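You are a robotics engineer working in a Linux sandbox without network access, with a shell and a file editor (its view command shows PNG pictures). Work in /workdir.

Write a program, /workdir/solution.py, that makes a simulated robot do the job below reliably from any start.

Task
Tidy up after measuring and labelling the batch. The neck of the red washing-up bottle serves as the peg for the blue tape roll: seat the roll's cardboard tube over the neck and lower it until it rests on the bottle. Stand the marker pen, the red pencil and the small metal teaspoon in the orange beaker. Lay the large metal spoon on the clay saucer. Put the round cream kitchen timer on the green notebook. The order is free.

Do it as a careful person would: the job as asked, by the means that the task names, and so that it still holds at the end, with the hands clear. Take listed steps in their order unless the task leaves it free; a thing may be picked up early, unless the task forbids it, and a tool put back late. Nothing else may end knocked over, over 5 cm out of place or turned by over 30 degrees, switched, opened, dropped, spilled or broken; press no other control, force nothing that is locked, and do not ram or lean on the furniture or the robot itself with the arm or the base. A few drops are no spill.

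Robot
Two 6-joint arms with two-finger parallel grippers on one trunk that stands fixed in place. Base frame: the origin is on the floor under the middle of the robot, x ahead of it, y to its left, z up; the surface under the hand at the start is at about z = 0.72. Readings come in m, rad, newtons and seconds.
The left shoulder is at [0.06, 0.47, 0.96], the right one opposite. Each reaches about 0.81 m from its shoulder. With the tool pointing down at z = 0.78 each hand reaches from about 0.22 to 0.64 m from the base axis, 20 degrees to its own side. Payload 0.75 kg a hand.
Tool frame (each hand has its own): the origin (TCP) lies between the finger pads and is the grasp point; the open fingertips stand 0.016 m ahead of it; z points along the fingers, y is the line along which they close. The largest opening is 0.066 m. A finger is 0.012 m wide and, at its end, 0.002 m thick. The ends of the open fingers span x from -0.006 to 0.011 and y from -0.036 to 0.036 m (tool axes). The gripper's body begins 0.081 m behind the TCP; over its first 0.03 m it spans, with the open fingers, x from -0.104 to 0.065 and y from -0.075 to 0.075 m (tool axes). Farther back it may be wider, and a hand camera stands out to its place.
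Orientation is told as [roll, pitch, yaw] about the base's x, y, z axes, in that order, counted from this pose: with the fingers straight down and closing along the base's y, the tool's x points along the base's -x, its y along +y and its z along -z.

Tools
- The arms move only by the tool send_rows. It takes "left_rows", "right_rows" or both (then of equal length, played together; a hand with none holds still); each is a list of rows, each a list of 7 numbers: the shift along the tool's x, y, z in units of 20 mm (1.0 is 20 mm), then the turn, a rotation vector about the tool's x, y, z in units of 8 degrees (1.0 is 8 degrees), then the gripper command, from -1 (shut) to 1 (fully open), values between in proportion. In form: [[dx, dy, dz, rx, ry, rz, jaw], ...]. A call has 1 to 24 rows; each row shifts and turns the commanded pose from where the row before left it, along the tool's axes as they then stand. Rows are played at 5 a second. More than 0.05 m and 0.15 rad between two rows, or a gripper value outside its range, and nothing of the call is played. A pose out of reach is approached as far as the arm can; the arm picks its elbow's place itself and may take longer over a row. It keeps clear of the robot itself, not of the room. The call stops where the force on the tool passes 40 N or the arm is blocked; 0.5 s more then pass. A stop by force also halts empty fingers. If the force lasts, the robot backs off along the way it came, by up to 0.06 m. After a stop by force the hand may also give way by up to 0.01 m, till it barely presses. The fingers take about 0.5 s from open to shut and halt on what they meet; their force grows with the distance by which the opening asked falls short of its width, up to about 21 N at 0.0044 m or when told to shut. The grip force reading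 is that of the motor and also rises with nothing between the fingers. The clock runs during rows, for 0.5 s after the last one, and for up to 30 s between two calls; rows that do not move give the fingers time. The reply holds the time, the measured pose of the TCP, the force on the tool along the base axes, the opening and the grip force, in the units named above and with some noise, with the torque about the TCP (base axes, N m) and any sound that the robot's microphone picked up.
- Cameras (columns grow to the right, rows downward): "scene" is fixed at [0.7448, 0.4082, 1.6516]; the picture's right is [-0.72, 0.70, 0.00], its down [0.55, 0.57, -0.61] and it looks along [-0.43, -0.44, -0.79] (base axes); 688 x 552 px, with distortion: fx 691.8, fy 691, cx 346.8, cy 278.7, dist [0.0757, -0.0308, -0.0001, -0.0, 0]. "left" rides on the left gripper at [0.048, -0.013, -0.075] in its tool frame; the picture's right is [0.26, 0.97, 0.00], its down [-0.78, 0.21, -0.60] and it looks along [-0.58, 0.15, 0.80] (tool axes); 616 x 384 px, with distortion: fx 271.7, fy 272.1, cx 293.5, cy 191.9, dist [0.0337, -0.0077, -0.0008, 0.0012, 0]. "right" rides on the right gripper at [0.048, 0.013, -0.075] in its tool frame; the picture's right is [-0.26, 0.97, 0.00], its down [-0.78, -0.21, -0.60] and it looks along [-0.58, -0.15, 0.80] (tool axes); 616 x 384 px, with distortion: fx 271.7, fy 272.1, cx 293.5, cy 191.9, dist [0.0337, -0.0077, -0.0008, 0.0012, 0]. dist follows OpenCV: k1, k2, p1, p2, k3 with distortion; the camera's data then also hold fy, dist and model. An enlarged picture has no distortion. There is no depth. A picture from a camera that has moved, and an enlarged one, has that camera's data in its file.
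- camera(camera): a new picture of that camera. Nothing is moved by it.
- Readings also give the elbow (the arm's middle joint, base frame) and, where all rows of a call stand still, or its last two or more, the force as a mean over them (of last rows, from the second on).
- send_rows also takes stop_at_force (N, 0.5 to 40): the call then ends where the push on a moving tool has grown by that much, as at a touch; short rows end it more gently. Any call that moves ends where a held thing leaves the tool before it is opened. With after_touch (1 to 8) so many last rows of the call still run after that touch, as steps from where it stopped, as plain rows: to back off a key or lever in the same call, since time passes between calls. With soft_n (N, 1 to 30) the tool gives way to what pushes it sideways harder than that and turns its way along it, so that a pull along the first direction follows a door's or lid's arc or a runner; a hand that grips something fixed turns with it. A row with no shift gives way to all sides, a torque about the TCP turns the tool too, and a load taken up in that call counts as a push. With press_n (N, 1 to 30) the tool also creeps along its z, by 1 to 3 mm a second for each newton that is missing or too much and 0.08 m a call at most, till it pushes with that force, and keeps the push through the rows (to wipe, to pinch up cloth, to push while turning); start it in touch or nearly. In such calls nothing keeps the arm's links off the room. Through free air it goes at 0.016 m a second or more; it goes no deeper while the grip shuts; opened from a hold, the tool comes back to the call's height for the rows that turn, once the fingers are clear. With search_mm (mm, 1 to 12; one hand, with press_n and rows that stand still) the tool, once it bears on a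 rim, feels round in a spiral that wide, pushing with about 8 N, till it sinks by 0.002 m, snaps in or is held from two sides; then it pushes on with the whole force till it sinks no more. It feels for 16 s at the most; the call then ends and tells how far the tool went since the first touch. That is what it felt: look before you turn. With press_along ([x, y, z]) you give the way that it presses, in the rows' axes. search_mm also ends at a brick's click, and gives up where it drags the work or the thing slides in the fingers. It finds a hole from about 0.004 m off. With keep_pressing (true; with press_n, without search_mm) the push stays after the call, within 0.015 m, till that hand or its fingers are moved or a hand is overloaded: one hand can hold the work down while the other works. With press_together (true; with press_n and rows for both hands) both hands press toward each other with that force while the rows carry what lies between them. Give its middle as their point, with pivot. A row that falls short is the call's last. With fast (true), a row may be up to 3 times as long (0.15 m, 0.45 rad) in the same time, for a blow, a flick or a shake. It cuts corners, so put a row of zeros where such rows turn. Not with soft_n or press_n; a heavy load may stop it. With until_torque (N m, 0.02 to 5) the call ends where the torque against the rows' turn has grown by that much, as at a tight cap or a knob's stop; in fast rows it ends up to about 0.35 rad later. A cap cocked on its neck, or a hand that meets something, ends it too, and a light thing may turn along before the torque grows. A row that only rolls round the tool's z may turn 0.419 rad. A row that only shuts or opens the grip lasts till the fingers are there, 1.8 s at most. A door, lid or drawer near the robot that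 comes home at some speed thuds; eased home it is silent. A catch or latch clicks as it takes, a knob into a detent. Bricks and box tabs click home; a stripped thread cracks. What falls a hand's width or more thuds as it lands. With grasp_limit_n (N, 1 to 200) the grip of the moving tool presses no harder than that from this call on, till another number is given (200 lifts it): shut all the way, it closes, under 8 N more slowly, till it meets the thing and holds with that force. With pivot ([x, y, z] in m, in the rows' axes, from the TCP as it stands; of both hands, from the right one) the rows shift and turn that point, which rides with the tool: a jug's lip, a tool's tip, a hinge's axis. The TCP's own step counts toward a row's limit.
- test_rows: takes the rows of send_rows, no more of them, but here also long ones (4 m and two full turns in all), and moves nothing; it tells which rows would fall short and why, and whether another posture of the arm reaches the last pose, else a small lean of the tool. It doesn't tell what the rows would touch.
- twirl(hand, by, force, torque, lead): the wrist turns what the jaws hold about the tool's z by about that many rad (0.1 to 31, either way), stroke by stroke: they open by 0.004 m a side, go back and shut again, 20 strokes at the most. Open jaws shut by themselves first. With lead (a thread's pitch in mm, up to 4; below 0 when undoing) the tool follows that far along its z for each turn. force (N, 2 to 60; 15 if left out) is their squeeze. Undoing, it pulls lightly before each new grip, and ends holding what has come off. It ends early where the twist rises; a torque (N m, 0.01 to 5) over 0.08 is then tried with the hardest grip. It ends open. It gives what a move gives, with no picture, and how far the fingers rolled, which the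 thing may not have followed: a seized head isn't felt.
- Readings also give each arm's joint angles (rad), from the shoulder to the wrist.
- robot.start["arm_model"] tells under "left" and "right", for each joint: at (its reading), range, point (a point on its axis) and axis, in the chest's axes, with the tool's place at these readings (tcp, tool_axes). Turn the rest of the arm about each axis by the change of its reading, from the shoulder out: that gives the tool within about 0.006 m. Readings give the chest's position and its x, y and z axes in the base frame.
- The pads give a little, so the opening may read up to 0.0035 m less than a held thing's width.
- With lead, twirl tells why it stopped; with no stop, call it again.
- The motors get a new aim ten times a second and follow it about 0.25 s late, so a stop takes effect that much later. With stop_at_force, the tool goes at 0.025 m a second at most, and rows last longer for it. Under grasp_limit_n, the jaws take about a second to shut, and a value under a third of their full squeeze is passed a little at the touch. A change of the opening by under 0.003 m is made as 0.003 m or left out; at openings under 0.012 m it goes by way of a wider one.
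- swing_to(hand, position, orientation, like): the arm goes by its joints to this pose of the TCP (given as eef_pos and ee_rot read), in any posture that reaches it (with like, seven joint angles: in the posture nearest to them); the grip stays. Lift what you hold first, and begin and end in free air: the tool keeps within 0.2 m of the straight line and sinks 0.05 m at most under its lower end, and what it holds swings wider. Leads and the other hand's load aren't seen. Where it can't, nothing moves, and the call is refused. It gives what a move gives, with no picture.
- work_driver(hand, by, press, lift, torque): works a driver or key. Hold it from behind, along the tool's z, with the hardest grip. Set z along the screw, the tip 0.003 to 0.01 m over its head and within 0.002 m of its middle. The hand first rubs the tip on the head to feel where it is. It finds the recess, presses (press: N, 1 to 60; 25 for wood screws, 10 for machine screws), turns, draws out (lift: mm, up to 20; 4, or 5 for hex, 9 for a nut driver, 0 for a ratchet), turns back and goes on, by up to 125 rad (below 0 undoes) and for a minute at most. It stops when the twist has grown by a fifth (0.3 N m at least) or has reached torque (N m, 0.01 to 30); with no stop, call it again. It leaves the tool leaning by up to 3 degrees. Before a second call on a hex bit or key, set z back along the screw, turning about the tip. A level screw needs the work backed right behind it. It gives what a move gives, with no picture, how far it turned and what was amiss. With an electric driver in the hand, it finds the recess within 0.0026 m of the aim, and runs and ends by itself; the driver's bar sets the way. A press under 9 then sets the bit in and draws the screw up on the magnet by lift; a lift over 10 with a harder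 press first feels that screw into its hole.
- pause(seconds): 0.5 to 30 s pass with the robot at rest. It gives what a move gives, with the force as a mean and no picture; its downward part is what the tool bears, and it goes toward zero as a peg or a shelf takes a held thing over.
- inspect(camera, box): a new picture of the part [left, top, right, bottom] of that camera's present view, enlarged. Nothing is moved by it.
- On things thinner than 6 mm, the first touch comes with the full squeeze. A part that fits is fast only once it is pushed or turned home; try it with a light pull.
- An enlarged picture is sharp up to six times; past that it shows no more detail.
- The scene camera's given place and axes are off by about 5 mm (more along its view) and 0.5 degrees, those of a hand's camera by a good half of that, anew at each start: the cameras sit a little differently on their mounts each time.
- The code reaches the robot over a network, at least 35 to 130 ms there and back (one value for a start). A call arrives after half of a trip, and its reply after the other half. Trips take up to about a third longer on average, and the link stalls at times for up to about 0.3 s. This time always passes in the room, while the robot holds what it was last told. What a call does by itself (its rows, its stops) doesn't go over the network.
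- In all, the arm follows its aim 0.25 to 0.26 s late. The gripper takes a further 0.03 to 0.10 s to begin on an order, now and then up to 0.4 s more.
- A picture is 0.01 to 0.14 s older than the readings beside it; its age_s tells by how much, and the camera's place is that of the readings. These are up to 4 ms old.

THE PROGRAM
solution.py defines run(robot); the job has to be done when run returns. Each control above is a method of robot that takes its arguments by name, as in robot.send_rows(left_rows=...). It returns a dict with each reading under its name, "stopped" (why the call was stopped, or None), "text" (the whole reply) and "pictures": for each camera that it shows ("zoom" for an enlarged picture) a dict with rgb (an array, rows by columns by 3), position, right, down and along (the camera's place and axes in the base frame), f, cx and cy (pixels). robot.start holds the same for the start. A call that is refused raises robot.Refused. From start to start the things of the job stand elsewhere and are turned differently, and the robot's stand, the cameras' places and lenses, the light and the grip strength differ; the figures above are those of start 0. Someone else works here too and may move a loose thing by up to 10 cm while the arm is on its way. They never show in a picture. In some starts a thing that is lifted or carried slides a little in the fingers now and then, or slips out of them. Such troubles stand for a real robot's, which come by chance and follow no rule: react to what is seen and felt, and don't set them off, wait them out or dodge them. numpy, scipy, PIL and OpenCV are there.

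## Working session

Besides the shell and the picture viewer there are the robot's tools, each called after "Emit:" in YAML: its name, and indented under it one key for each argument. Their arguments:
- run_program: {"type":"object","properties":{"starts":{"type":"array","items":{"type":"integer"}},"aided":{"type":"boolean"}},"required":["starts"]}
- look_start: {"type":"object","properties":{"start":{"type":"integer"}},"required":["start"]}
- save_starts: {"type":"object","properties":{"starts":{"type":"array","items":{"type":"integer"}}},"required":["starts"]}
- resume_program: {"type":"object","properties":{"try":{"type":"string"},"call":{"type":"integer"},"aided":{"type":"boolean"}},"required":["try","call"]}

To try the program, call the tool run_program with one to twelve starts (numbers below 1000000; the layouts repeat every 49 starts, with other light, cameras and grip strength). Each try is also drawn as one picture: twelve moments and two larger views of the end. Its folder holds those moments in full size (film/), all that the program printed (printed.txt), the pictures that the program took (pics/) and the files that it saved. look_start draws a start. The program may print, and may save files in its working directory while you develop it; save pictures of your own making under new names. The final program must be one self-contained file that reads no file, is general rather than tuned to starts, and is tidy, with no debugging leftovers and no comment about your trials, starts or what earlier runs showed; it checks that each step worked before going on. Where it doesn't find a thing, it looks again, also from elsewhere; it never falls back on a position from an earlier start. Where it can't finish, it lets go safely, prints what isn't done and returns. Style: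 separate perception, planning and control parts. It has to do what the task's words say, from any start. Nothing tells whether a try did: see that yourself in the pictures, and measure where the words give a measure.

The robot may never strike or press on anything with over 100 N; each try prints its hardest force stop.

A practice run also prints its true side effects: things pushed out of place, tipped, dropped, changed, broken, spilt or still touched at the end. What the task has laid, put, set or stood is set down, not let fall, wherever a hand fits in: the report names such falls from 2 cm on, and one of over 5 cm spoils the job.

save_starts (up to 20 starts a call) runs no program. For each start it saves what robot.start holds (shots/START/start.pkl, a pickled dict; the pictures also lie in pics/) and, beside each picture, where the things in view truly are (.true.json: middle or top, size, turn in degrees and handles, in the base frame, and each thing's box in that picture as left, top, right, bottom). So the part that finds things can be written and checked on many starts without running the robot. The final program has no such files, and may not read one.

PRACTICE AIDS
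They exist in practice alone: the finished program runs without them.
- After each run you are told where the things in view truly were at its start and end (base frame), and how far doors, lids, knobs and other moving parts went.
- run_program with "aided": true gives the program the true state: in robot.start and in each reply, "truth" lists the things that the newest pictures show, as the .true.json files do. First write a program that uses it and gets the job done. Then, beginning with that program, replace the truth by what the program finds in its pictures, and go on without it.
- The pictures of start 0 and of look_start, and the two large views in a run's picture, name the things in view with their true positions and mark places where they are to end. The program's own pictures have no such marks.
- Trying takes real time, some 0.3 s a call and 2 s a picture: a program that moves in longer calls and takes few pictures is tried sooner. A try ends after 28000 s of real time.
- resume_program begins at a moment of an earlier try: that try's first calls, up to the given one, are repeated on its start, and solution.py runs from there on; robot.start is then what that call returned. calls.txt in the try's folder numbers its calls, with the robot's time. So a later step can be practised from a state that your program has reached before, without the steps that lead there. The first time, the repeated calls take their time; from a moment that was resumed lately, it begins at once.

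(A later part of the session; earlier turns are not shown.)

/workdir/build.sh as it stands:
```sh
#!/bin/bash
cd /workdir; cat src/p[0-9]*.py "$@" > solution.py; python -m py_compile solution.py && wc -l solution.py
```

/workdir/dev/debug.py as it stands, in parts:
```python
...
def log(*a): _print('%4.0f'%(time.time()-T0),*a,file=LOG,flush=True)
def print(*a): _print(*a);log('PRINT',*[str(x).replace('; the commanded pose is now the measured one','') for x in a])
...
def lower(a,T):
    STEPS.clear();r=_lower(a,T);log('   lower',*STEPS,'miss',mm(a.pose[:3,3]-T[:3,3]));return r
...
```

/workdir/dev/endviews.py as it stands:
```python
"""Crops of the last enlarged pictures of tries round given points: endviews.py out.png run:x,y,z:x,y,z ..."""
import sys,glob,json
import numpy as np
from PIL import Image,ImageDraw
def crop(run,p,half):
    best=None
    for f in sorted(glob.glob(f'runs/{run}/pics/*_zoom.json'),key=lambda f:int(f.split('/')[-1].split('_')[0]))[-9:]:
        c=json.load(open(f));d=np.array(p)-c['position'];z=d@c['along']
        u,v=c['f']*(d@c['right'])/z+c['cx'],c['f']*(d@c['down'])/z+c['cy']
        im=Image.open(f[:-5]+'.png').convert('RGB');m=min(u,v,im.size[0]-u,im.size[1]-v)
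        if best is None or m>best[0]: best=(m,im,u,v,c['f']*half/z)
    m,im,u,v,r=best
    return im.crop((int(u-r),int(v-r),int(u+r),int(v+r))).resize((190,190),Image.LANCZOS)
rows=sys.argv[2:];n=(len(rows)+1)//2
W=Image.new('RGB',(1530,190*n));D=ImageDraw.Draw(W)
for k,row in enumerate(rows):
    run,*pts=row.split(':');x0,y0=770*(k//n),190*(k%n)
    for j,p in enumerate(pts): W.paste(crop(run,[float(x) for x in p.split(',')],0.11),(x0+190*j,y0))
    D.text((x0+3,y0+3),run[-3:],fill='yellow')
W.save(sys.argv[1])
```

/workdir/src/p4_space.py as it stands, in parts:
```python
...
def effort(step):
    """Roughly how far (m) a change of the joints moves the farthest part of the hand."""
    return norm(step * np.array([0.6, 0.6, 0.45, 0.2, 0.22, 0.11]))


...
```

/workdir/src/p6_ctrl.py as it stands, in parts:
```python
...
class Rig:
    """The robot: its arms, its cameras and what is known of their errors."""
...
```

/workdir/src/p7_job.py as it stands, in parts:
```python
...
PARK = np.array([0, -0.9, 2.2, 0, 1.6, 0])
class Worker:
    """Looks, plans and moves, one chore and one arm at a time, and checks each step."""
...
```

View /workdir/dev/m.png

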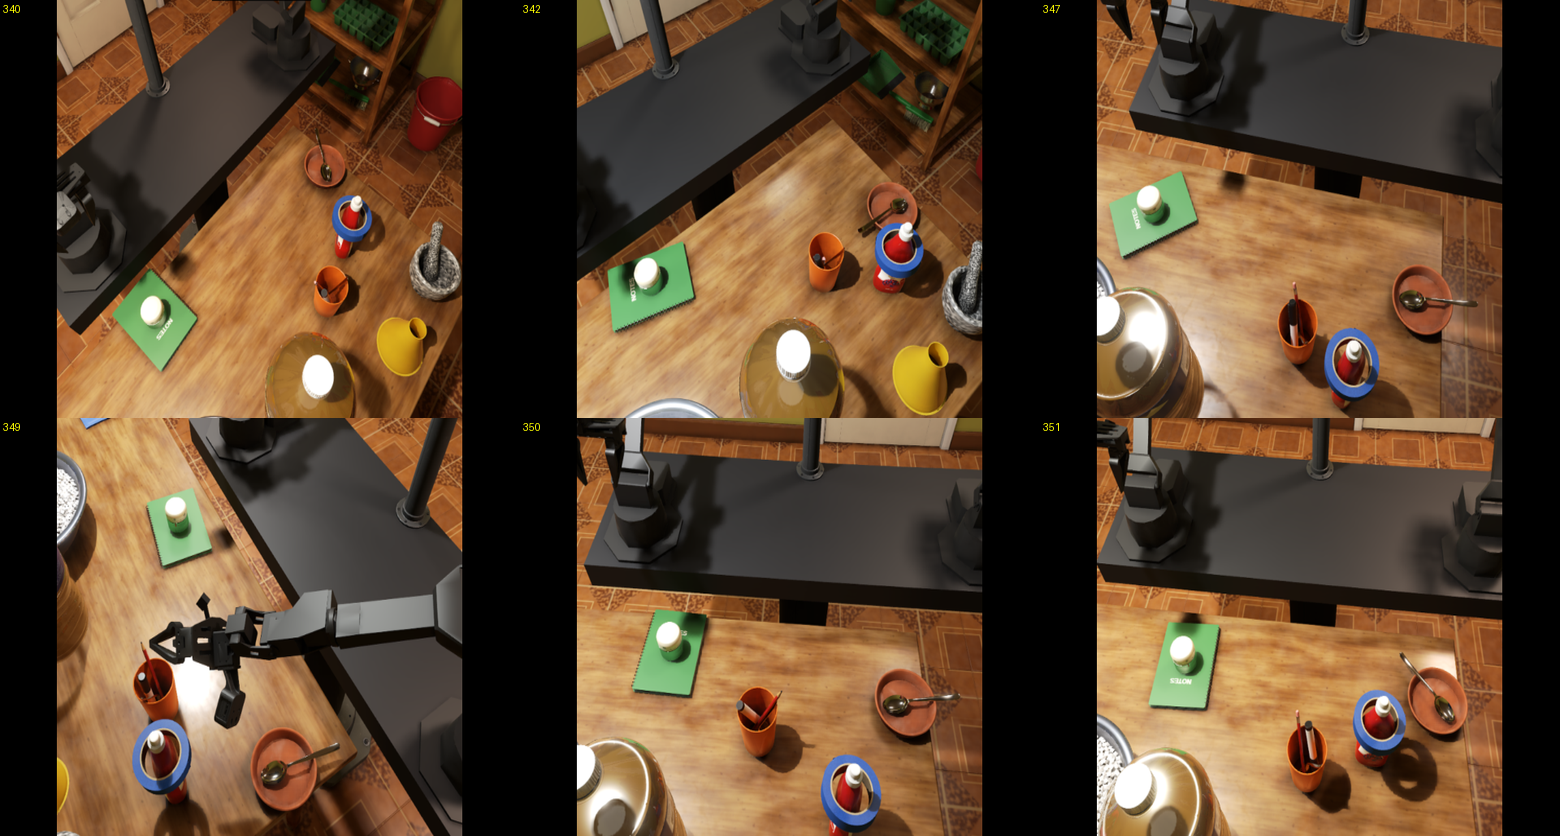

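Emit:
run_program:
  starts: [352,353,354,355,356,357,358]

```text
start 352: the program ran to its end; ended at 555 s after 386 calls; force stops 0; side effects: none; picture: runs/067_start352/film.png
truly, at the start (base frame, m): kitchen timer middle [0.518, -0.261, 0.737], turned 57.0 degrees; notebook middle [0.329, -0.341, 0.726], turned 84.0 degrees; spoon middle [0.261, 0.268, 0.729], turned -92.0 degrees; plant saucer middle [0.468, 0.358, 0.734], turned -101.0 degrees; marker pen middle [0.366, 0.063, 0.729], turned 2.0 degrees; orange beaker middle [0.644, 0.067, 0.778], turned 40.0 degrees; pencil middle [0.366, -0.077, 0.724], turned 28.0 degrees; teaspoon middle [0.262, -0.186, 0.727], turned -145.0 degrees; masking tape middle [0.428, 0.187, 0.732], turned 91.0 degrees; washing-up liquid middle [0.631, 0.211, 0.832], turned -74.0 degrees; dial middle [0.518, -0.261, 0.768], turned to 0.0 degrees (shut 0.0, open 355.0)
truly, at the end (base frame, m): kitchen timer middle [0.33, -0.334, 0.75], turned 9.0 degrees; notebook middle [0.329, -0.341, 0.726], turned 84.0 degrees; spoon middle [0.436, 0.385, 0.746], turned -35.0 degrees; plant saucer middle [0.468, 0.358, 0.734], turned -101.0 degrees; marker pen middle [0.655, 0.055, 0.789], turned -80.0 degrees; orange beaker middle [0.644, 0.066, 0.778], turned 40.0 degrees; pencil middle [0.64, 0.051, 0.798], turned 102.0 degrees; teaspoon middle [0.622, 0.048, 0.791], turned 46.0 degrees; masking tape middle [0.63, 0.211, 0.861], turned 138.0 degrees; washing-up liquid middle [0.631, 0.211, 0.832], turned -74.0 degrees; dial middle [0.33, -0.334, 0.781], turned to 0.0 degrees (shut 0.0, open 355.0)
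truly, parts that move: dial turns from 0 (shut) to 355 (open) degrees: 0 at the start, 0 to 0 on the way, 0 at the end
the marker is not where it was

start 353: the program ran to its end; ended at 610 s after 431 calls; force stops 0; side effects: none; picture: runs/067_start353/film.png
truly, at the start (base frame, m): kitchen timer middle [0.505, -0.226, 0.737], turned -164.0 degrees; notebook middle [0.395, -0.409, 0.726], turned -91.0 degrees; spoon middle [0.243, 0.15, 0.729], turned 105.0 degrees; plant saucer middle [0.432, 0.208, 0.734], turned 88.0 degrees; marker pen middle [0.359, -0.058, 0.729], turned -5.0 degrees; orange beaker middle [0.616, -0.092, 0.778], turned -150.0 degrees; pencil middle [0.338, -0.123, 0.724], turned -164.0 degrees; teaspoon middle [0.345, -0.239, 0.727], turned -6.0 degrees; masking tape middle [0.384, 0.056, 0.732], turned -85.0 degrees; washing-up liquid middle [0.601, 0.129, 0.832], turned 7.0 degrees; dial middle [0.505, -0.226, 0.768], turned to 0.0 degrees (shut 0.0, open 355.0); big vinegar bottle middle [0.731, -0.307, 0.913], turned -46.0 degrees
truly, at the end (base frame, m): kitchen timer middle [0.397, -0.411, 0.75], turned -117.0 degrees; notebook middle [0.395, -0.409, 0.726], turned -91.0 degrees; spoon middle [0.412, 0.174, 0.746], turned 62.0 degrees; plant saucer middle [0.432, 0.208, 0.734], turned 88.0 degrees; marker pen middle [0.623, -0.097, 0.787], turned -163.0 degrees; orange beaker middle [0.617, -0.092, 0.778], turned -150.0 degrees; pencil middle [0.612, -0.107, 0.799], turned 113.0 degrees; teaspoon middle [0.632, -0.083, 0.789], turned -149.0 degrees; masking tape middle [0.6, 0.128, 0.86], turned -92.0 degrees; washing-up liquid middle [0.601, 0.129, 0.832], turned 8.0 degrees; dial middle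 [0.397, -0.411, 0.781], turned to 0.0 degrees (shut 0.0, open 355.0)
truly, parts that move: dial turns from 0 (shut) to 355 (open) degrees: 0 at the start, 0 to 0 on the way, 0 at the end
the right arm was stopped: stopped in row 6 (right hand): the held thing left the tool; the commanded pose is now the measured one
the left arm was stopped: stopped in row 6 (left hand): the held thing left the tool; the commanded pose is now the measured one

start 354: the program ran to its end; ended at 695 s after 473 calls; force stops 0; side effects: none; picture: runs/067_start354/film.png
truly, at the start (base frame, m): kitchen timer middle [0.542, -0.121, 0.737], turned 146.0 degrees; notebook middle [0.384, -0.361, 0.726], turned 103.0 degrees; spoon middle [0.239, 0.16, 0.729], turned 80.0 degrees; plant saucer middle [0.398, 0.338, 0.734], turned -176.0 degrees; marker pen middle [0.36, 0.044, 0.729], turned -157.0 degrees; orange beaker middle [0.509, 0.033, 0.778], turned -6.0 degrees; pencil middle [0.28, -0.026, 0.724], turned 5.0 degrees; teaspoon middle [0.308, -0.104, 0.727], turned 173.0 degrees; masking tape middle [0.385, 0.169, 0.732], turned -156.0 degrees; washing-up liquid middle [0.568, 0.19, 0.832], turned -119.0 degrees; dial middle [0.542, -0.121, 0.768], turned to 0.0 degrees (shut 0.0, open 355.0)
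truly, at the end (base frame, m): kitchen timer middle [0.383, -0.355, 0.75], turned 42.0 degrees; notebook middle [0.384, -0.361, 0.726], turned 103.0 degrees; spoon middle [0.322, 0.284, 0.746], turned 30.0 degrees; plant saucer middle [0.355, 0.305, 0.734], turned -176.0 degrees; marker pen middle [0.519, 0.028, 0.789], turned -41.0 degrees; orange beaker middle [0.51, 0.032, 0.778], turned -5.0 degrees; pencil middle [0.516, 0.049, 0.8], turned 35.0 degrees; teaspoon middle [0.535, 0.032, 0.792], turned 156.0 degrees; masking tape middle [0.568, 0.19, 0.861], turned -160.0 degrees; washing-up liquid middle [0.568, 0.19, 0.832], turned -119.0 degrees; dial middle [0.383, -0.355, 0.781], turned to 0.1 degrees (shut 0.0, open 355.0)
truly, parts that move: dial turns from 0 (shut) to 355 (open) degrees: 0 at the start, 0 to 0.1 on the way, 0.1 at the end
the left arm was stopped: stopped in row 7 (left hand): the held thing left the tool; the commanded pose is now the measured one
the right arm was stopped: stopped in row 6 (right hand): the held thing left the tool; the commanded pose is now the measured one

start 355: the program ran to its end; ended at 958 s after 581 calls; force stops 0; side effects: none; picture: runs/067_start355/film.png
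truly, at the start (base frame, m): kitchen timer middle [0.488, -0.21, 0.737], turned -16.0 degrees; notebook middle [0.295, -0.28, 0.726], turned -135.0 degrees; spoon middle [0.239, 0.223, 0.729], turned 97.0 degrees; plant saucer middle [0.466, 0.349, 0.734], turned -89.0 degrees; marker pen middle [0.246, 0.02, 0.729], turned 103.0 degrees; orange beaker middle [0.62, 0.065, 0.778], turned -80.0 degrees; pencil middle [0.37, 0.075, 0.724], turned -153.0 degrees; teaspoon middle [0.473, -0.086, 0.727], turned -25.0 degrees; masking tape middle [0.391, 0.193, 0.732], turned 177.0 degrees; washing-up liquid middle [0.56, 0.197, 0.832], turned 0.0 degrees; dial middle [0.488, -0.21, 0.768], turned to 0.0 degrees (shut 0.0, open 355.0)
truly, at the end (base frame, m): kitchen timer middle [0.295, -0.279, 0.75], turned -88.0 degrees; notebook middle [0.295, -0.28, 0.726], turned -135.0 degrees; spoon middle [0.451, 0.306, 0.746], turned 51.0 degrees; plant saucer middle [0.466, 0.349, 0.734], turned -89.0 degrees; marker pen middle [0.61, 0.057, 0.79], turned 51.0 degrees; orange beaker middle [0.62, 0.065, 0.778], turned -80.0 degrees; pencil middle [0.609, 0.077, 0.799], turned 162.0 degrees; teaspoon middle [0.599, 0.045, 0.791], turned 43.0 degrees; masking tape middle [0.56, 0.196, 0.861], turned 164.0 degrees; washing-up liquid middle [0.56, 0.197, 0.832], turned 1.0 degrees; dial middle [0.295, -0.279, 0.781], turned to 0.5 degrees (shut 0.0, open 355.0)
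truly, parts that move: dial turns from 0 (shut) to 355 (open) degrees: 0 at the start, 0 to 0.5 on the way, 0.5 at the end
the timer slid in the fingers and was stood back
the left arm was stopped: stopped in row 1 (left hand): the held thing left the tool; the commanded pose is now the measured one
the spoon is not to be seen
the spoon is not to be seen
no arm has a way to move the spoon
not done: the spoon is not known to be on or in the saucer

start 356: the program ran to its end; ended at 604 s after 394 calls; force stops 0; side effects: none; picture: runs/067_start356/film.png
truly, at the start (base frame, m): kitchen timer middle [0.544, -0.348, 0.737], turned 122.0 degrees; notebook middle [0.303, -0.459, 0.726], turned -46.0 degrees; spoon middle [0.236, 0.01, 0.729], turned 77.0 degrees; plant saucer middle [0.498, 0.244, 0.734], turned -90.0 degrees; marker pen middle [0.354, -0.029, 0.729], turned -132.0 degrees; orange beaker middle [0.574, -0.105, 0.778], turned 163.0 degrees; pencil middle [0.38, -0.12, 0.724], turned 0.0 degrees; teaspoon middle [0.41, -0.193, 0.727], turned -141.0 degrees; masking tape middle [0.37, 0.1, 0.732], turned -90.0 degrees; washing-up liquid middle [0.565, 0.024, 0.832], turned 108.0 degrees; dial middle [0.544, -0.348, 0.768], turned to 0.0 degrees (shut 0.0, open 355.0); white bottle cap middle [0.731, -0.307, 1.099], turned -46.0 degrees; big vinegar bottle middle [0.731, -0.307, 0.913], turned -46.0 degrees
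truly, at the end (base frame, m): kitchen timer middle [0.306, -0.458, 0.75], turned 39.0 degrees; notebook middle [0.303, -0.459, 0.726], turned -46.0 degrees; spoon middle [0.536, 0.262, 0.746], turned -157.0 degrees; plant saucer middle [0.498, 0.244, 0.734], turned -90.0 degrees; marker pen middle [0.577, -0.124, 0.789], turned -142.0 degrees; orange beaker middle [0.575, -0.104, 0.778], turned 163.0 degrees; pencil middle [0.576, -0.112, 0.801], turned 115.0 degrees; masking tape middle [0.565, 0.024, 0.861], turned -1.0 degrees; washing-up liquid middle [0.565, 0.024, 0.832], turned 108.0 degrees; dial middle [0.306, -0.458, 0.781], turned to 0.1 degrees (shut 0.0, open 355.0)
truly, parts that move: dial turns from 0 (shut) to 355 (open) degrees: 0 at the start, 0 to 0.1 on the way, 0.1 at the end
the right arm was stopped: stopped in row 6 (right hand): the held thing left the tool; the commanded pose is now the measured one

start 357: the program ran to its end; ended at 524 s after 346 calls; force stops 0; side effects: none; picture: runs/067_start357/film.png
truly, at the start (base frame, m): kitchen timer middle [0.563, -0.207, 0.737], turned -158.0 degrees; notebook middle [0.331, -0.39, 0.726], turned 90.0 degrees; spoon middle [0.286, 0.108, 0.729], turned -87.0 degrees; plant saucer middle [0.514, 0.29, 0.734], turned 135.0 degrees; marker pen middle [0.385, -0.012, 0.729], turned -2.0 degrees; orange beaker middle [0.593, -0.001, 0.778], turned -5.0 degrees; pencil middle [0.365, -0.078, 0.724], turned 12.0 degrees; teaspoon middle [0.433, -0.162, 0.727], turned -29.0 degrees; masking tape middle [0.383, 0.105, 0.732], turned -177.0 degrees; washing-up liquid middle [0.527, 0.099, 0.832], turned 9.0 degrees; dial middle [0.563, -0.207, 0.768], turned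 to 0.0 degrees (shut 0.0, open 355.0)
truly, at the end (base frame, m): kitchen timer middle [0.329, -0.386, 0.75], turned -62.0 degrees; notebook middle [0.331, -0.39, 0.726], turned 90.0 degrees; spoon middle [0.472, 0.285, 0.746], turned 4.0 degrees; plant saucer middle [0.514, 0.29, 0.734], turned 135.0 degrees; marker pen middle [0.615, -0.008, 0.791], turned 51.0 degrees; orange beaker middle [0.594, -0.001, 0.778], turned -5.0 degrees; pencil middle [0.601, 0.01, 0.804], turned 161.0 degrees; teaspoon middle [0.603, 0.008, 0.788], turned -136.0 degrees; masking tape middle [0.528, 0.099, 0.86], turned -159.0 degrees; washing-up liquid middle [0.527, 0.099, 0.832], turned 9.0 degrees; dial middle [0.329, -0.386, 0.781], turned to 0.0 degrees (shut 0.0, open 355.0)
truly, parts that move: dial turns from 0 (shut) to 355 (open) degrees: 0 at the start, 0 to 0 on the way, 0 at the end

start 358: the program ran to its end; ended at 540 s after 351 calls; force stops 0; side effects: none; picture: runs/067_start358/film.png
truly, at the start (base frame, m): kitchen timer middle [0.528, -0.287, 0.737], turned 101.0 degrees; notebook middle [0.309, -0.521, 0.726], turned -148.0 degrees; spoon middle [0.239, -0.075, 0.729], turned 91.0 degrees; plant saucer middle [0.53, 0.192, 0.734], turned -25.0 degrees; marker pen middle [0.373, -0.131, 0.729], turned 0.0 degrees; orange beaker middle [0.575, -0.122, 0.778], turned 68.0 degrees; pencil middle [0.369, -0.248, 0.724], turned -168.0 degrees; teaspoon middle [0.288, -0.309, 0.727], turned 1.0 degrees; masking tape middle [0.407, 0.021, 0.732], turned 177.0 degrees; washing-up liquid middle [0.621, 0.038, 0.832], turned 24.0 degrees; dial middle [0.528, -0.287, 0.768], turned to 0.0 degrees (shut 0.0, open 355.0); white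 bottle cap middle [0.731, -0.357, 1.099], turned -46.0 degrees; big vinegar bottle middle [0.731, -0.357, 0.913], turned -46.0 degrees
truly, at the end (base frame, m): kitchen timer middle [0.307, -0.517, 0.75], turned -42.0 degrees; notebook middle [0.309, -0.521, 0.726], turned -148.0 degrees; spoon middle [0.569, 0.173, 0.746], turned 146.0 degrees; plant saucer middle [0.53, 0.192, 0.734], turned -25.0 degrees; marker pen middle [0.561, -0.106, 0.79], turned 13.0 degrees; orange beaker middle [0.576, -0.122, 0.778], turned 68.0 degrees; pencil middle [0.56, -0.129, 0.799], turned -15.0 degrees; teaspoon middle [0.588, -0.118, 0.787], turned -161.0 degrees; masking tape middle [0.619, 0.037, 0.859], turned -125.0 degrees; washing-up liquid middle [0.621, 0.038, 0.832], turned 24.0 degrees; dial middle [0.307, -0.517, 0.781], turned to 0.0 degrees (shut 0.0, open 355.0)
truly, parts that move: dial turns from 0 (shut) to 355 (open) degrees: 0 at the start, 0 to 0 on the way, 0 at the end
```

```bash
cd /workdir; ls runs/066_start349/film | tr '\n' ' '; echo; tail -14 runs/066_start349/calls.txt | cut -c1-170; echo; ls runs/067_start354/film | tr '\n' ' '; echo; ls runs/067_start355/film | tr '\n' ' '; echo; ls runs/067_start356/film | tr '\n' ' '
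python dev/endviews.py dev/m.png \
067_start352:.631,.211,.86:.644,.066,.8:.468,.358,.74:.329,-.341,.75 \
067_start353:.601,.129,.86:.617,-.092,.8:.432,.208,.74:.395,-.409,.75 \
067_start354:.568,.19,.86:.51,.032,.8:.355,.305,.74:.384,-.361,.75 \
067_start355:.56,.197,.86:.62,.065,.8:.466,.349,.74:.295,-.28,.75 \
067_start356:.565,.024,.86:.575,-.104,.8:.498,.244,.74:.303,-.459,.75 \
067_start357:.527,.099,.86:.594,-.001,.8:.514,.29,.74:.331,-.39,.75 \
067_start358:.621,.038,.86:.576,-.122,.8:.53,.192,.74:.309,-.521,.75
```

```text
00_0s.png 01_32s.png 02_54s.png 03_80s.png 04_113s.png 05_162s.png 06_191s.png 07_242s.png 08_305s.png 09_377s.png 10_447s.png 11_542s.png 
356 535.2 s send_rows
357 537.9 s send_rows
358 539.7 s send_rows
359 541.1 s send_rows
360 541.2 s inspect
361 541.4 s inspect
362 541.5 s inspect
363 541.6 s inspect
364 541.8 s inspect
365 541.9 s inspect
366 542.0 s inspect
367 542.2 s inspect
368 542.3 s inspect
369 542.4 s inspect

00_0s.png 01_40s.png 02_70s.png 03_101s.png 04_132s.png 05_193s.png 06_230s.png 07_294s.png 08_367s.png 09_462s.png 10_585s.png 11_695s.png 
00_0s.png 01_41s.png 02_82s.png 03_107s.png 04_149s.png 05_228s.png 06_286s.png 07_398s.png 08_500s.png 09_633s.png 10_881s.png 11_958s.png 
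00_0s.png 01_31s.png 02_56s.png 03_88s.png 04_121s.png 05_170s.png 06_202s.png 07_252s.png 08_319s.png 09_396s.png 10_495s.png 11_604s.png 
```

View /workdir/dev/m.png

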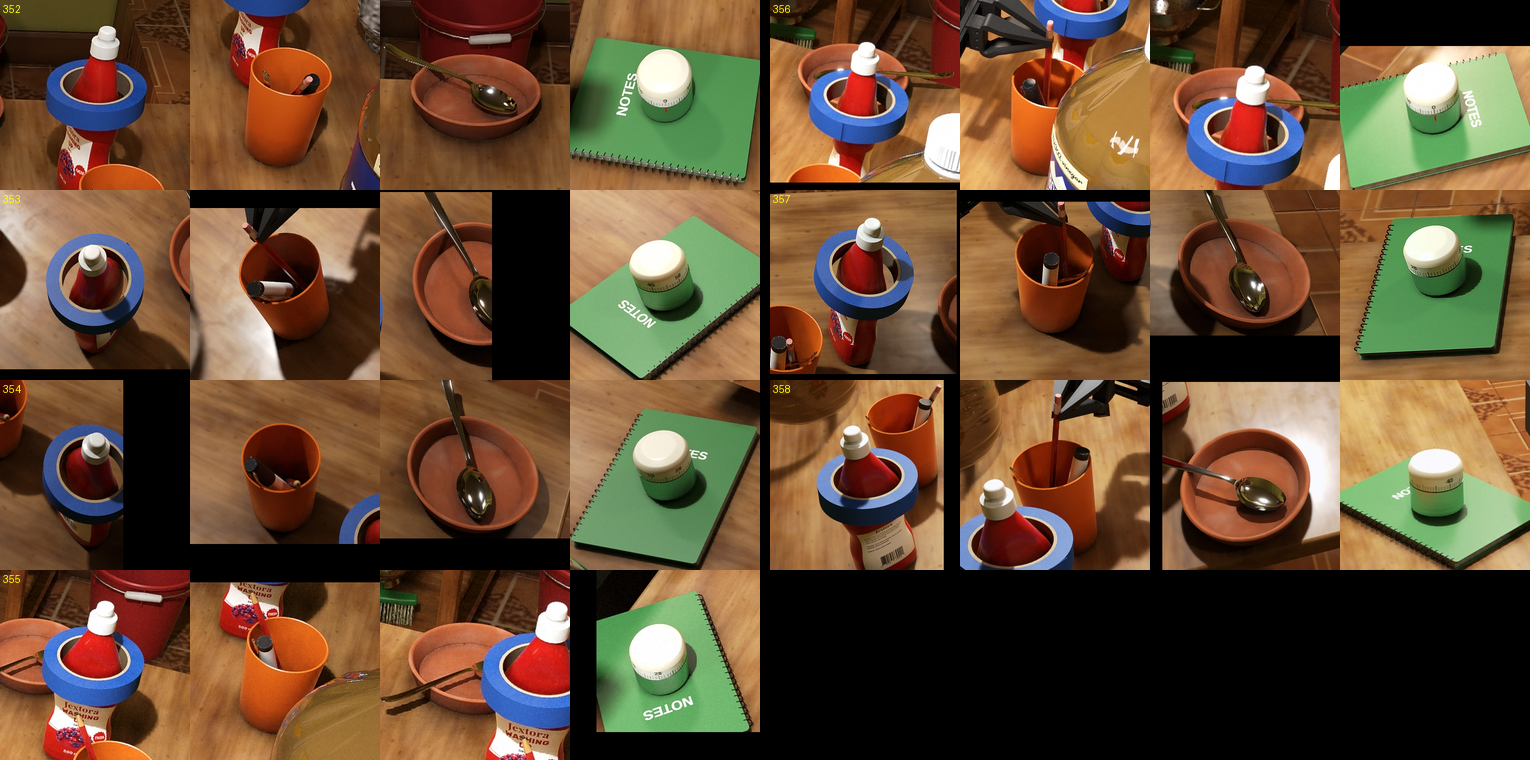

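View /workdir/runs/066_start349/film.png

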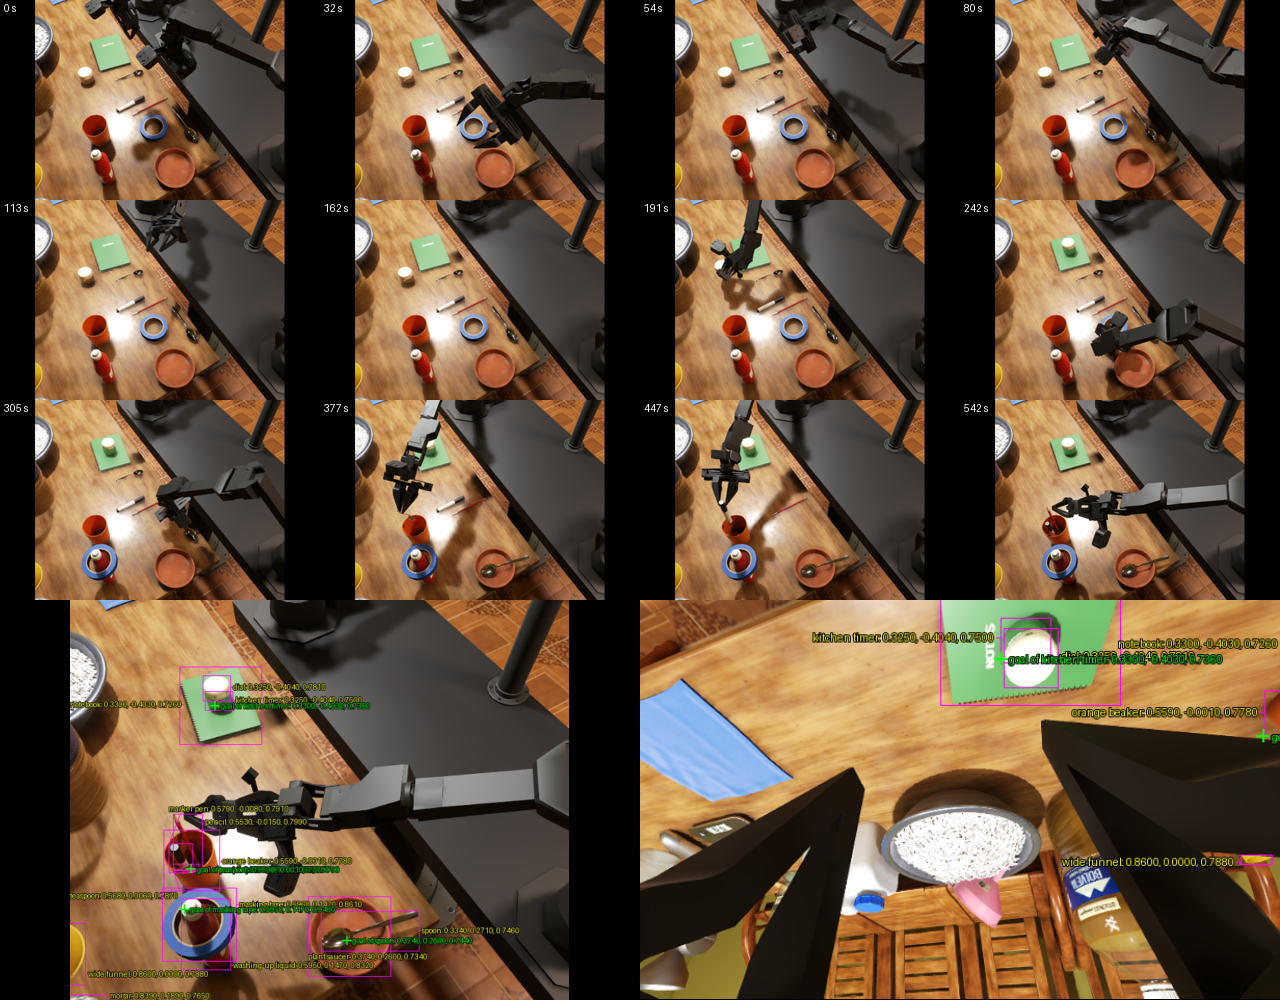

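```bash
cd /workdir && cat >> dev/debug.py <<'E'
_call=Rig.call
def call(r,name,**k):
    _call(r,name,**k)
    t=r.reply.get('text','')
    odd=[l[:200] for l in t.split('\n') if any(w in l.lower() for w in ('short','reach','limit','block','itself'))]
    if odd: log('   TEXT call',r.robot.n,odd)
Rig.call=call
_park=Worker.park
def park(w,arm):
    _park(w,arm)
    if effort(arm.q-PARK)>0.05: log('   PARK MISSED',arm.side,np.round(arm.q,2),'aim',np.round(arm.aim,2),'call',w.rig.robot.n)
Worker.park=park
E
./build.sh dev/debug.py
```

```text
2359 solution.py
```

Emit:
run_program:
  starts: [349,355,356]
  aided: true

```text
start 349: the program ran to its end; ended at 540 s after 374 calls; force stops 0; side effects: none; picture: runs/068_start349/film.png
truly, at the start (base frame, m): kitchen timer middle [0.488, -0.305, 0.737], turned -160.0 degrees; notebook middle [0.33, -0.403, 0.726], turned 169.0 degrees; spoon middle [0.236, 0.116, 0.729], turned 87.0 degrees; plant saucer middle [0.374, 0.26, 0.734], turned -174.0 degrees; marker pen middle [0.382, -0.076, 0.729], turned -179.0 degrees; orange beaker middle [0.558, -0.001, 0.778], turned 21.0 degrees; pencil middle [0.315, -0.026, 0.724], turned 180.0 degrees; teaspoon middle [0.316, -0.221, 0.727], turned 171.0 degrees; masking tape middle [0.355, 0.074, 0.732], turned 145.0 degrees; washing-up liquid middle [0.595, 0.147, 0.832], turned -101.0 degrees; dial middle [0.488, -0.305, 0.768], turned to 0.0 degrees (shut 0.0, open 355.0)
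truly, at the end (base frame, m): kitchen timer middle [0.329, -0.399, 0.75], turned 147.0 degrees; notebook middle [0.33, -0.403, 0.726], turned 169.0 degrees; spoon middle [0.326, 0.279, 0.746], turned 5.0 degrees; plant saucer middle [0.374, 0.26, 0.734], turned -174.0 degrees; marker pen middle [0.564, 0.0, 0.787], turned 32.0 degrees; orange beaker middle [0.558, -0.001, 0.778], turned 21.0 degrees; pencil middle [0.568, -0.007, 0.806], turned -112.0 degrees; teaspoon middle [0.571, 0.014, 0.79], turned -139.0 degrees; masking tape middle [0.597, 0.147, 0.861], turned -125.0 degrees; washing-up liquid middle [0.595, 0.147, 0.832], turned -102.0 degrees; dial middle [0.329, -0.399, 0.781], turned to 0.0 degrees (shut 0.0, open 355.0)
truly, parts that move: dial turns from 0 (shut) to 355 (open) degrees: 0 at the start, 0 to 0 on the way, 0 at the end

start 355: the program ran to its end; ended at 610 s after 409 calls; force stops 0; side effects: none; picture: runs/068_start355/film.png
truly, at the start (base frame, m): kitchen timer middle [0.488, -0.21, 0.737], turned -16.0 degrees; notebook middle [0.295, -0.28, 0.726], turned -135.0 degrees; spoon middle [0.239, 0.223, 0.729], turned 97.0 degrees; plant saucer middle [0.466, 0.349, 0.734], turned -89.0 degrees; marker pen middle [0.246, 0.02, 0.729], turned 103.0 degrees; orange beaker middle [0.62, 0.065, 0.778], turned -80.0 degrees; pencil middle [0.37, 0.075, 0.724], turned -153.0 degrees; teaspoon middle [0.473, -0.086, 0.727], turned -25.0 degrees; masking tape middle [0.391, 0.193, 0.732], turned 177.0 degrees; washing-up liquid middle [0.56, 0.197, 0.832], turned 0.0 degrees; dial middle [0.488, -0.21, 0.768], turned to 0.0 degrees (shut 0.0, open 355.0)
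truly, at the end (base frame, m): kitchen timer middle [0.297, -0.279, 0.75], turned 47.0 degrees; notebook middle [0.295, -0.28, 0.726], turned -135.0 degrees; spoon middle [0.425, 0.338, 0.746], turned 10.0 degrees; plant saucer middle [0.466, 0.349, 0.734], turned -89.0 degrees; marker pen middle [0.606, 0.059, 0.789], turned 19.0 degrees; orange beaker middle [0.62, 0.065, 0.778], turned -80.0 degrees; pencil middle [0.63, 0.052, 0.799], turned -77.0 degrees; teaspoon middle [0.596, 0.048, 0.791], turned 45.0 degrees; masking tape middle [0.56, 0.195, 0.861], turned 160.0 degrees; washing-up liquid middle [0.56, 0.197, 0.832], turned 0.0 degrees; dial middle [0.297, -0.279, 0.781], turned to 0.0 degrees (shut 0.0, open 355.0)
truly, parts that move: dial turns from 0 (shut) to 355 (open) degrees: 0 at the start, 0 to 0 on the way, 0 at the end
the pencil is not where it was

start 356: the program ran to its end; ended at 591 s after 397 calls; force stops 0; side effects: none; picture: runs/068_start356/film.png
truly, at the start (base frame, m): kitchen timer middle [0.544, -0.348, 0.737], turned 122.0 degrees; notebook middle [0.303, -0.459, 0.726], turned -46.0 degrees; spoon middle [0.236, 0.01, 0.729], turned 77.0 degrees; plant saucer middle [0.498, 0.244, 0.734], turned -90.0 degrees; marker pen middle [0.354, -0.029, 0.729], turned -132.0 degrees; orange beaker middle [0.574, -0.105, 0.778], turned 163.0 degrees; pencil middle [0.38, -0.12, 0.724], turned 0.0 degrees; teaspoon middle [0.41, -0.193, 0.727], turned -141.0 degrees; masking tape middle [0.37, 0.1, 0.732], turned -90.0 degrees; washing-up liquid middle [0.565, 0.024, 0.832], turned 108.0 degrees; dial middle [0.544, -0.348, 0.768], turned to 0.0 degrees (shut 0.0, open 355.0); white bottle cap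 middle [0.731, -0.307, 1.099], turned -46.0 degrees; big vinegar bottle middle [0.731, -0.307, 0.913], turned -46.0 degrees
truly, at the end (base frame, m): kitchen timer middle [0.306, -0.459, 0.75], turned 53.0 degrees; notebook middle [0.303, -0.459, 0.726], turned -46.0 degrees; spoon middle [0.535, 0.265, 0.746], turned -154.0 degrees; plant saucer middle [0.498, 0.244, 0.734], turned -90.0 degrees; marker pen middle [0.6, -0.104, 0.791], turned 56.0 degrees; orange beaker middle [0.575, -0.104, 0.778], turned 163.0 degrees; pencil middle [0.564, -0.115, 0.798], turned 74.0 degrees; teaspoon middle [0.583, -0.097, 0.787], turned -144.0 degrees; masking tape middle [0.558, 0.022, 0.858], turned -77.0 degrees; washing-up liquid middle [0.563, 0.022, 0.832], turned 114.0 degrees; dial middle [0.306, -0.459, 0.781], turned to 0.0 degrees (shut 0.0, open 355.0)
truly, parts that move: dial turns from 0 (shut) to 355 (open) degrees: 0 at the start, 0 to 0 on the way, 0 at the end
the timer is not where it was
```

```bash
cd /workdir && cp dev/solution_v14.py solution.py; for s in 349 355 356; do echo "== $s"; grep -E "TEXT|PARK|PRINT|SOUND|end," runs/068_start$s/log.txt | cut -c1-260; done; tail -6 runs/068_start349/log.txt | cut -c1-200; echo; grep -n "spoon" runs/068_start355/log.txt | grep -v teaspoon | cut -c1-190
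```

```text
== 349
 909 end, calls 374 MB 553
== 355
 801 PRINT the pencil is not where it was
 971 end, calls 409 MB 501
== 356
 259 PRINT the timer is not where it was
 807    TEXT call 317 ["right hand out of reach, approached as far as the arm can: row 4 (row 4: the arm can't take that pose from this posture; short by 0.004 m and 0.035 rad)"]
1015 end, calls 397 MB 482
 847    take call 343 w 5.8 true 316,-23,55 yaw 179.0 tilt 2 
 862   #30 in hand 0.91 resid -0,0,1 tilt-0
 872   #31 track beaker here 0.85/0.6 other 0.90 by 1 at 557,-4,0 yaw 0 moved 0.3  
 883    lower 4/7 3/5 3/5 3/6 miss -1,2,3
 888    set_down call 361 w  true 568,-7,86 yaw -112.0 tilt 76 thought 569,11,80
 909 end, calls 374 MB 553

22: 430 PLAN spoon  left 1.3 [0.71 0.72 0.47]
23: 450   #13 track spoon here 0.58/0.9 other 0.67 by 3 at 236,221,0 yaw 97 moved 0.7  
26: 464 PLAN spoon  left 1.4 [0.63 0.61 0.5 ]
32: 525   #16 confirm spoon 0.89 at 419,340,15 yaw 12 moved 3.2  
```

```bash
cd /workdir; sed -n '340,360p' runs/066_start349/calls.txt | tr '\n' ';'; echo; tail -28 runs/068_start349/calls.txt | head -18 | tr '\n' ';'
cat > solution.py <<'E'
def run(robot):
    print(robot.start["text"][:1500])
E
```

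```text
340 514.8 s send_rows;341 517.8 s send_rows;342 519.6 s send_rows;343 519.7 s camera;344 520.8 s inspect;345 521.9 s send_rows;346 524.3 s send_rows;347 524.4 s camera;348 525.5 s inspect;349 526.7 s send_rows;350 527.8 s send_rows;351 528.8 s send_rows;352 529.8 s send_rows;353 530.7 s send_rows;354 531.9 s send_rows;355 533.5 s send_rows;356 535.2 s send_rows;357 537.9 s send_rows;358 539.7 s send_rows;359 541.1 s send_rows;360 541.2 s inspect;
347 516.4 s camera;348 516.9 s inspect;349 517.9 s send_rows;350 520.3 s send_rows;351 521.1 s send_rows;352 521.3 s camera;353 521.7 s inspect;354 523.0 s send_rows;355 524.1 s send_rows;356 525.1 s send_rows;357 526.3 s send_rows;358 527.2 s send_rows;359 528.2 s send_rows;360 529.9 s send_rows;361 531.3 s send_rows;362 536.7 s send_rows;363 537.6 s send_rows;364 539.0 s send_rows;
```

Emit:
resume_program:
  try: "066_start349"
  call: 358

```text
start 349: the program ran to its end; ended at 540 s after 0 calls; force stops 0; side effects: none; picture: runs/069_start349/film.png
truly, at the start (base frame, m): kitchen timer middle [0.488, -0.305, 0.737], turned -160.0 degrees; notebook middle [0.33, -0.403, 0.726], turned 169.0 degrees; spoon middle [0.236, 0.116, 0.729], turned 87.0 degrees; plant saucer middle [0.374, 0.26, 0.734], turned -174.0 degrees; marker pen middle [0.382, -0.076, 0.729], turned -179.0 degrees; orange beaker middle [0.558, -0.001, 0.778], turned 21.0 degrees; pencil middle [0.315, -0.026, 0.724], turned 180.0 degrees; teaspoon middle [0.316, -0.221, 0.727], turned 171.0 degrees; masking tape middle [0.355, 0.074, 0.732], turned 145.0 degrees; washing-up liquid middle [0.595, 0.147, 0.832], turned -101.0 degrees; dial middle [0.488, -0.305, 0.768], turned to 0.0 degrees (shut 0.0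, open 355.0)
truly, at the end (base frame, m): kitchen timer middle [0.325, -0.404, 0.75], turned 148.0 degrees; notebook middle [0.33, -0.403, 0.726], turned 169.0 degrees; spoon middle [0.334, 0.271, 0.746], turned -14.0 degrees; plant saucer middle [0.374, 0.26, 0.734], turned -174.0 degrees; marker pen middle [0.579, -0.008, 0.791], turned 57.0 degrees; orange beaker middle [0.559, -0.001, 0.778], turned 21.0 degrees; pencil middle [0.553, -0.015, 0.799], turned -91.0 degrees; teaspoon middle [0.568, 0.006, 0.787], turned -144.0 degrees; masking tape middle [0.596, 0.147, 0.861], turned -136.0 degrees; washing-up liquid middle [0.595, 0.147, 0.832], turned -101.0 degrees; dial middle [0.325, -0.404, 0.781], turned to 0.0 degrees (shut 0.0, open 355.0); pestle middle [0.814, 0.213, 0.814], turned -44.0 degrees; mortar middle [0.839, 0.189, 0.765], turned -70.0 degrees; wide funnel middle [0.86, 0.0, 0.788], turned -90.0 degrees
truly, parts that move: dial turns from 0 (shut) to 355 (open) degrees: 0 at the start, 0 to 0 on the way, 0 at the end
t: 539.7
left_eef_pos: [0.5129, 0.0762, 1.0351]
left_ee_rot: [-1.115, 0.471, 1.075]
left_contact_force: [15.2, -12.4, -1.4]
left_torque: [0.16, 0.2, 0.02]
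left_gripper_width: 0.0201
left_gripper_force: 0.0
left_joint angles: [0.716, 0.283, 0.0, 1.693, 0.019, -0.002, 2.066]
left_elbow: [0.1659, 0.3779, 1.232]
right_eef_pos: [0.1966, -0.4699, 1.0771]
right_ee_rot: [-0.004, -0.239, 0.005]
right_contact_force: [1.1, -0.2, 0.0]
right_torque: [0.03, -0.01, 0.05]
right_gripper_width: 0.066
right_gripper_force: 0.1
right_joint angles: [0.003, -0.908, 0.0, 2.21, -0.003, 1.602, -0.002]
right_elbow: [-0.1399, -0.4709, 1.1918]
left joints allow a turn about the tool's z of: [0.0, 0.0]
chest position: [-0.0, 0.0001, 0.9601]
chest axes: [[1.0, 0.0, 0.0], [0.0, 1.0, 0.0], [0.0, 0.0, 1.0]]
```

```bash
cd /workdir && cp dev/solution_v14.py solution.py; ls -d runs/069*; cat runs/069*/printed.txt
```

```text
runs/069_start349
t: 539.7
left_eef_pos: [0.5129, 0.0762, 1.0351]
left_ee_rot: [-1.115, 0.471, 1.075]
left_contact_force: [15.2, -12.4, -1.4]
left_torque: [0.16, 0.2, 0.02]
left_gripper_width: 0.0201
left_gripper_force: 0.0
left_joint angles: [0.716, 0.283, 0.0, 1.693, 0.019, -0.002, 2.066]
left_elbow: [0.1659, 0.3779, 1.232]
right_eef_pos: [0.1966, -0.4699, 1.0771]
right_ee_rot: [-0.004, -0.239, 0.005]
right_contact_force: [1.1, -0.2, 0.0]
right_torque: [0.03, -0.01, 0.05]
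right_gripper_width: 0.066
right_gripper_force: 0.1
right_joint angles: [0.003, -0.908, 0.0, 2.21, -0.003, 1.602, -0.002]
right_elbow: [-0.1399, -0.4709, 1.1918]
left joints allow a turn about the tool's z of: [0.0, 0.0]
chest position: [-0.0, 0.0001, 0.9601]
chest axes: [[1.0, 0.0, 0.0], [0.0, 1.0, 0.0], [0.0, 0.0, 1.0]]
```

```bash
cd /workdir && cat > solution.py <<'E'
def run(robot):
    print({k: v for k, v in robot.start.items() if k not in ("pictures", "arm_model", "text") and not k.startswith(("right", "chest"))})
    print([l for l in robot.start["text"].split("\n") if not l.startswith(("right", "chest", "left_"))])
E
```

```text
(no output)
```

Emit:
resume_program:
  try: "066_start349"
  call: 357

```text
start 349: the program ran to its end; ended at 538 s after 0 calls; force stops 0; side effects: none; picture: runs/070_start349/film.png
truly, at the start (base frame, m): kitchen timer middle [0.488, -0.305, 0.737], turned -160.0 degrees; notebook middle [0.33, -0.403, 0.726], turned 169.0 degrees; spoon middle [0.236, 0.116, 0.729], turned 87.0 degrees; plant saucer middle [0.374, 0.26, 0.734], turned -174.0 degrees; marker pen middle [0.382, -0.076, 0.729], turned -179.0 degrees; orange beaker middle [0.558, -0.001, 0.778], turned 21.0 degrees; pencil middle [0.315, -0.026, 0.724], turned 180.0 degrees; teaspoon middle [0.316, -0.221, 0.727], turned 171.0 degrees; masking tape middle [0.355, 0.074, 0.732], turned 145.0 degrees; washing-up liquid middle [0.595, 0.147, 0.832], turned -101.0 degrees; dial middle [0.488, -0.305, 0.768], turned to 0.0 degrees (shut 0.0, open 355.0)
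truly, at the end (base frame, m): kitchen timer middle [0.325, -0.404, 0.75], turned 148.0 degrees; notebook middle [0.33, -0.403, 0.726], turned 169.0 degrees; spoon middle [0.334, 0.271, 0.746], turned -14.0 degrees; plant saucer middle [0.374, 0.26, 0.734], turned -174.0 degrees; marker pen middle [0.579, -0.008, 0.791], turned 57.0 degrees; orange beaker middle [0.559, -0.001, 0.778], turned 21.0 degrees; pencil middle [0.553, -0.015, 0.799], turned -91.0 degrees; teaspoon middle [0.568, 0.006, 0.787], turned -144.0 degrees; masking tape middle [0.596, 0.147, 0.861], turned -136.0 degrees; washing-up liquid middle [0.595, 0.147, 0.832], turned -101.0 degrees; dial middle [0.325, -0.404, 0.781], turned to 0.0 degrees (shut 0.0, open 355.0); pestle middle [0.814, 0.213, 0.814], turned -44.0 degrees; mortar middle [0.839, 0.189, 0.765], turned -70.0 degrees; wide funnel middle [0.86, 0.0, 0.788], turned -90.0 degrees
truly, parts that move: dial turns from 0 (shut) to 355 (open) degrees: 0 at the start, 0 to 0 on the way, 0 at the end
{'stopped': None, 't': 537.9, 'left_eef_pos': [0.5474, 0.1154, 1.0251], 'left_ee_rot': [-1.073, 0.56, 1.224], 'left_contact_force': [10.2, -7.1, -5.4], 'left_torque': [-0.14, -0.32, 0.03], 'left_gripper_width': 0.0201, 'left_gripper_force': 0.0, 'left_joint angles': [0.63, 0.304, 0.0, 1.689, 0.126, -0.005, 2.063], 'left_elbow': [0.1779, 0.3839, 1.229], 'left hand out of reach, approached as far as the arm can': "row 8 (row 8: the arm can't take that pose from this posture; short by 0.009 m and 0.035 rad)", "left joints allow a turn about the tool's z of": [6.283, -3.84]}
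['t: 537.9', "left hand out of reach, approached as far as the arm can: row 8 (row 8: the arm can't take that pose from this posture; short by 0.009 m and 0.035 rad)", "left joints allow a turn about the tool's z of: [6.283, -3.84]"]
```

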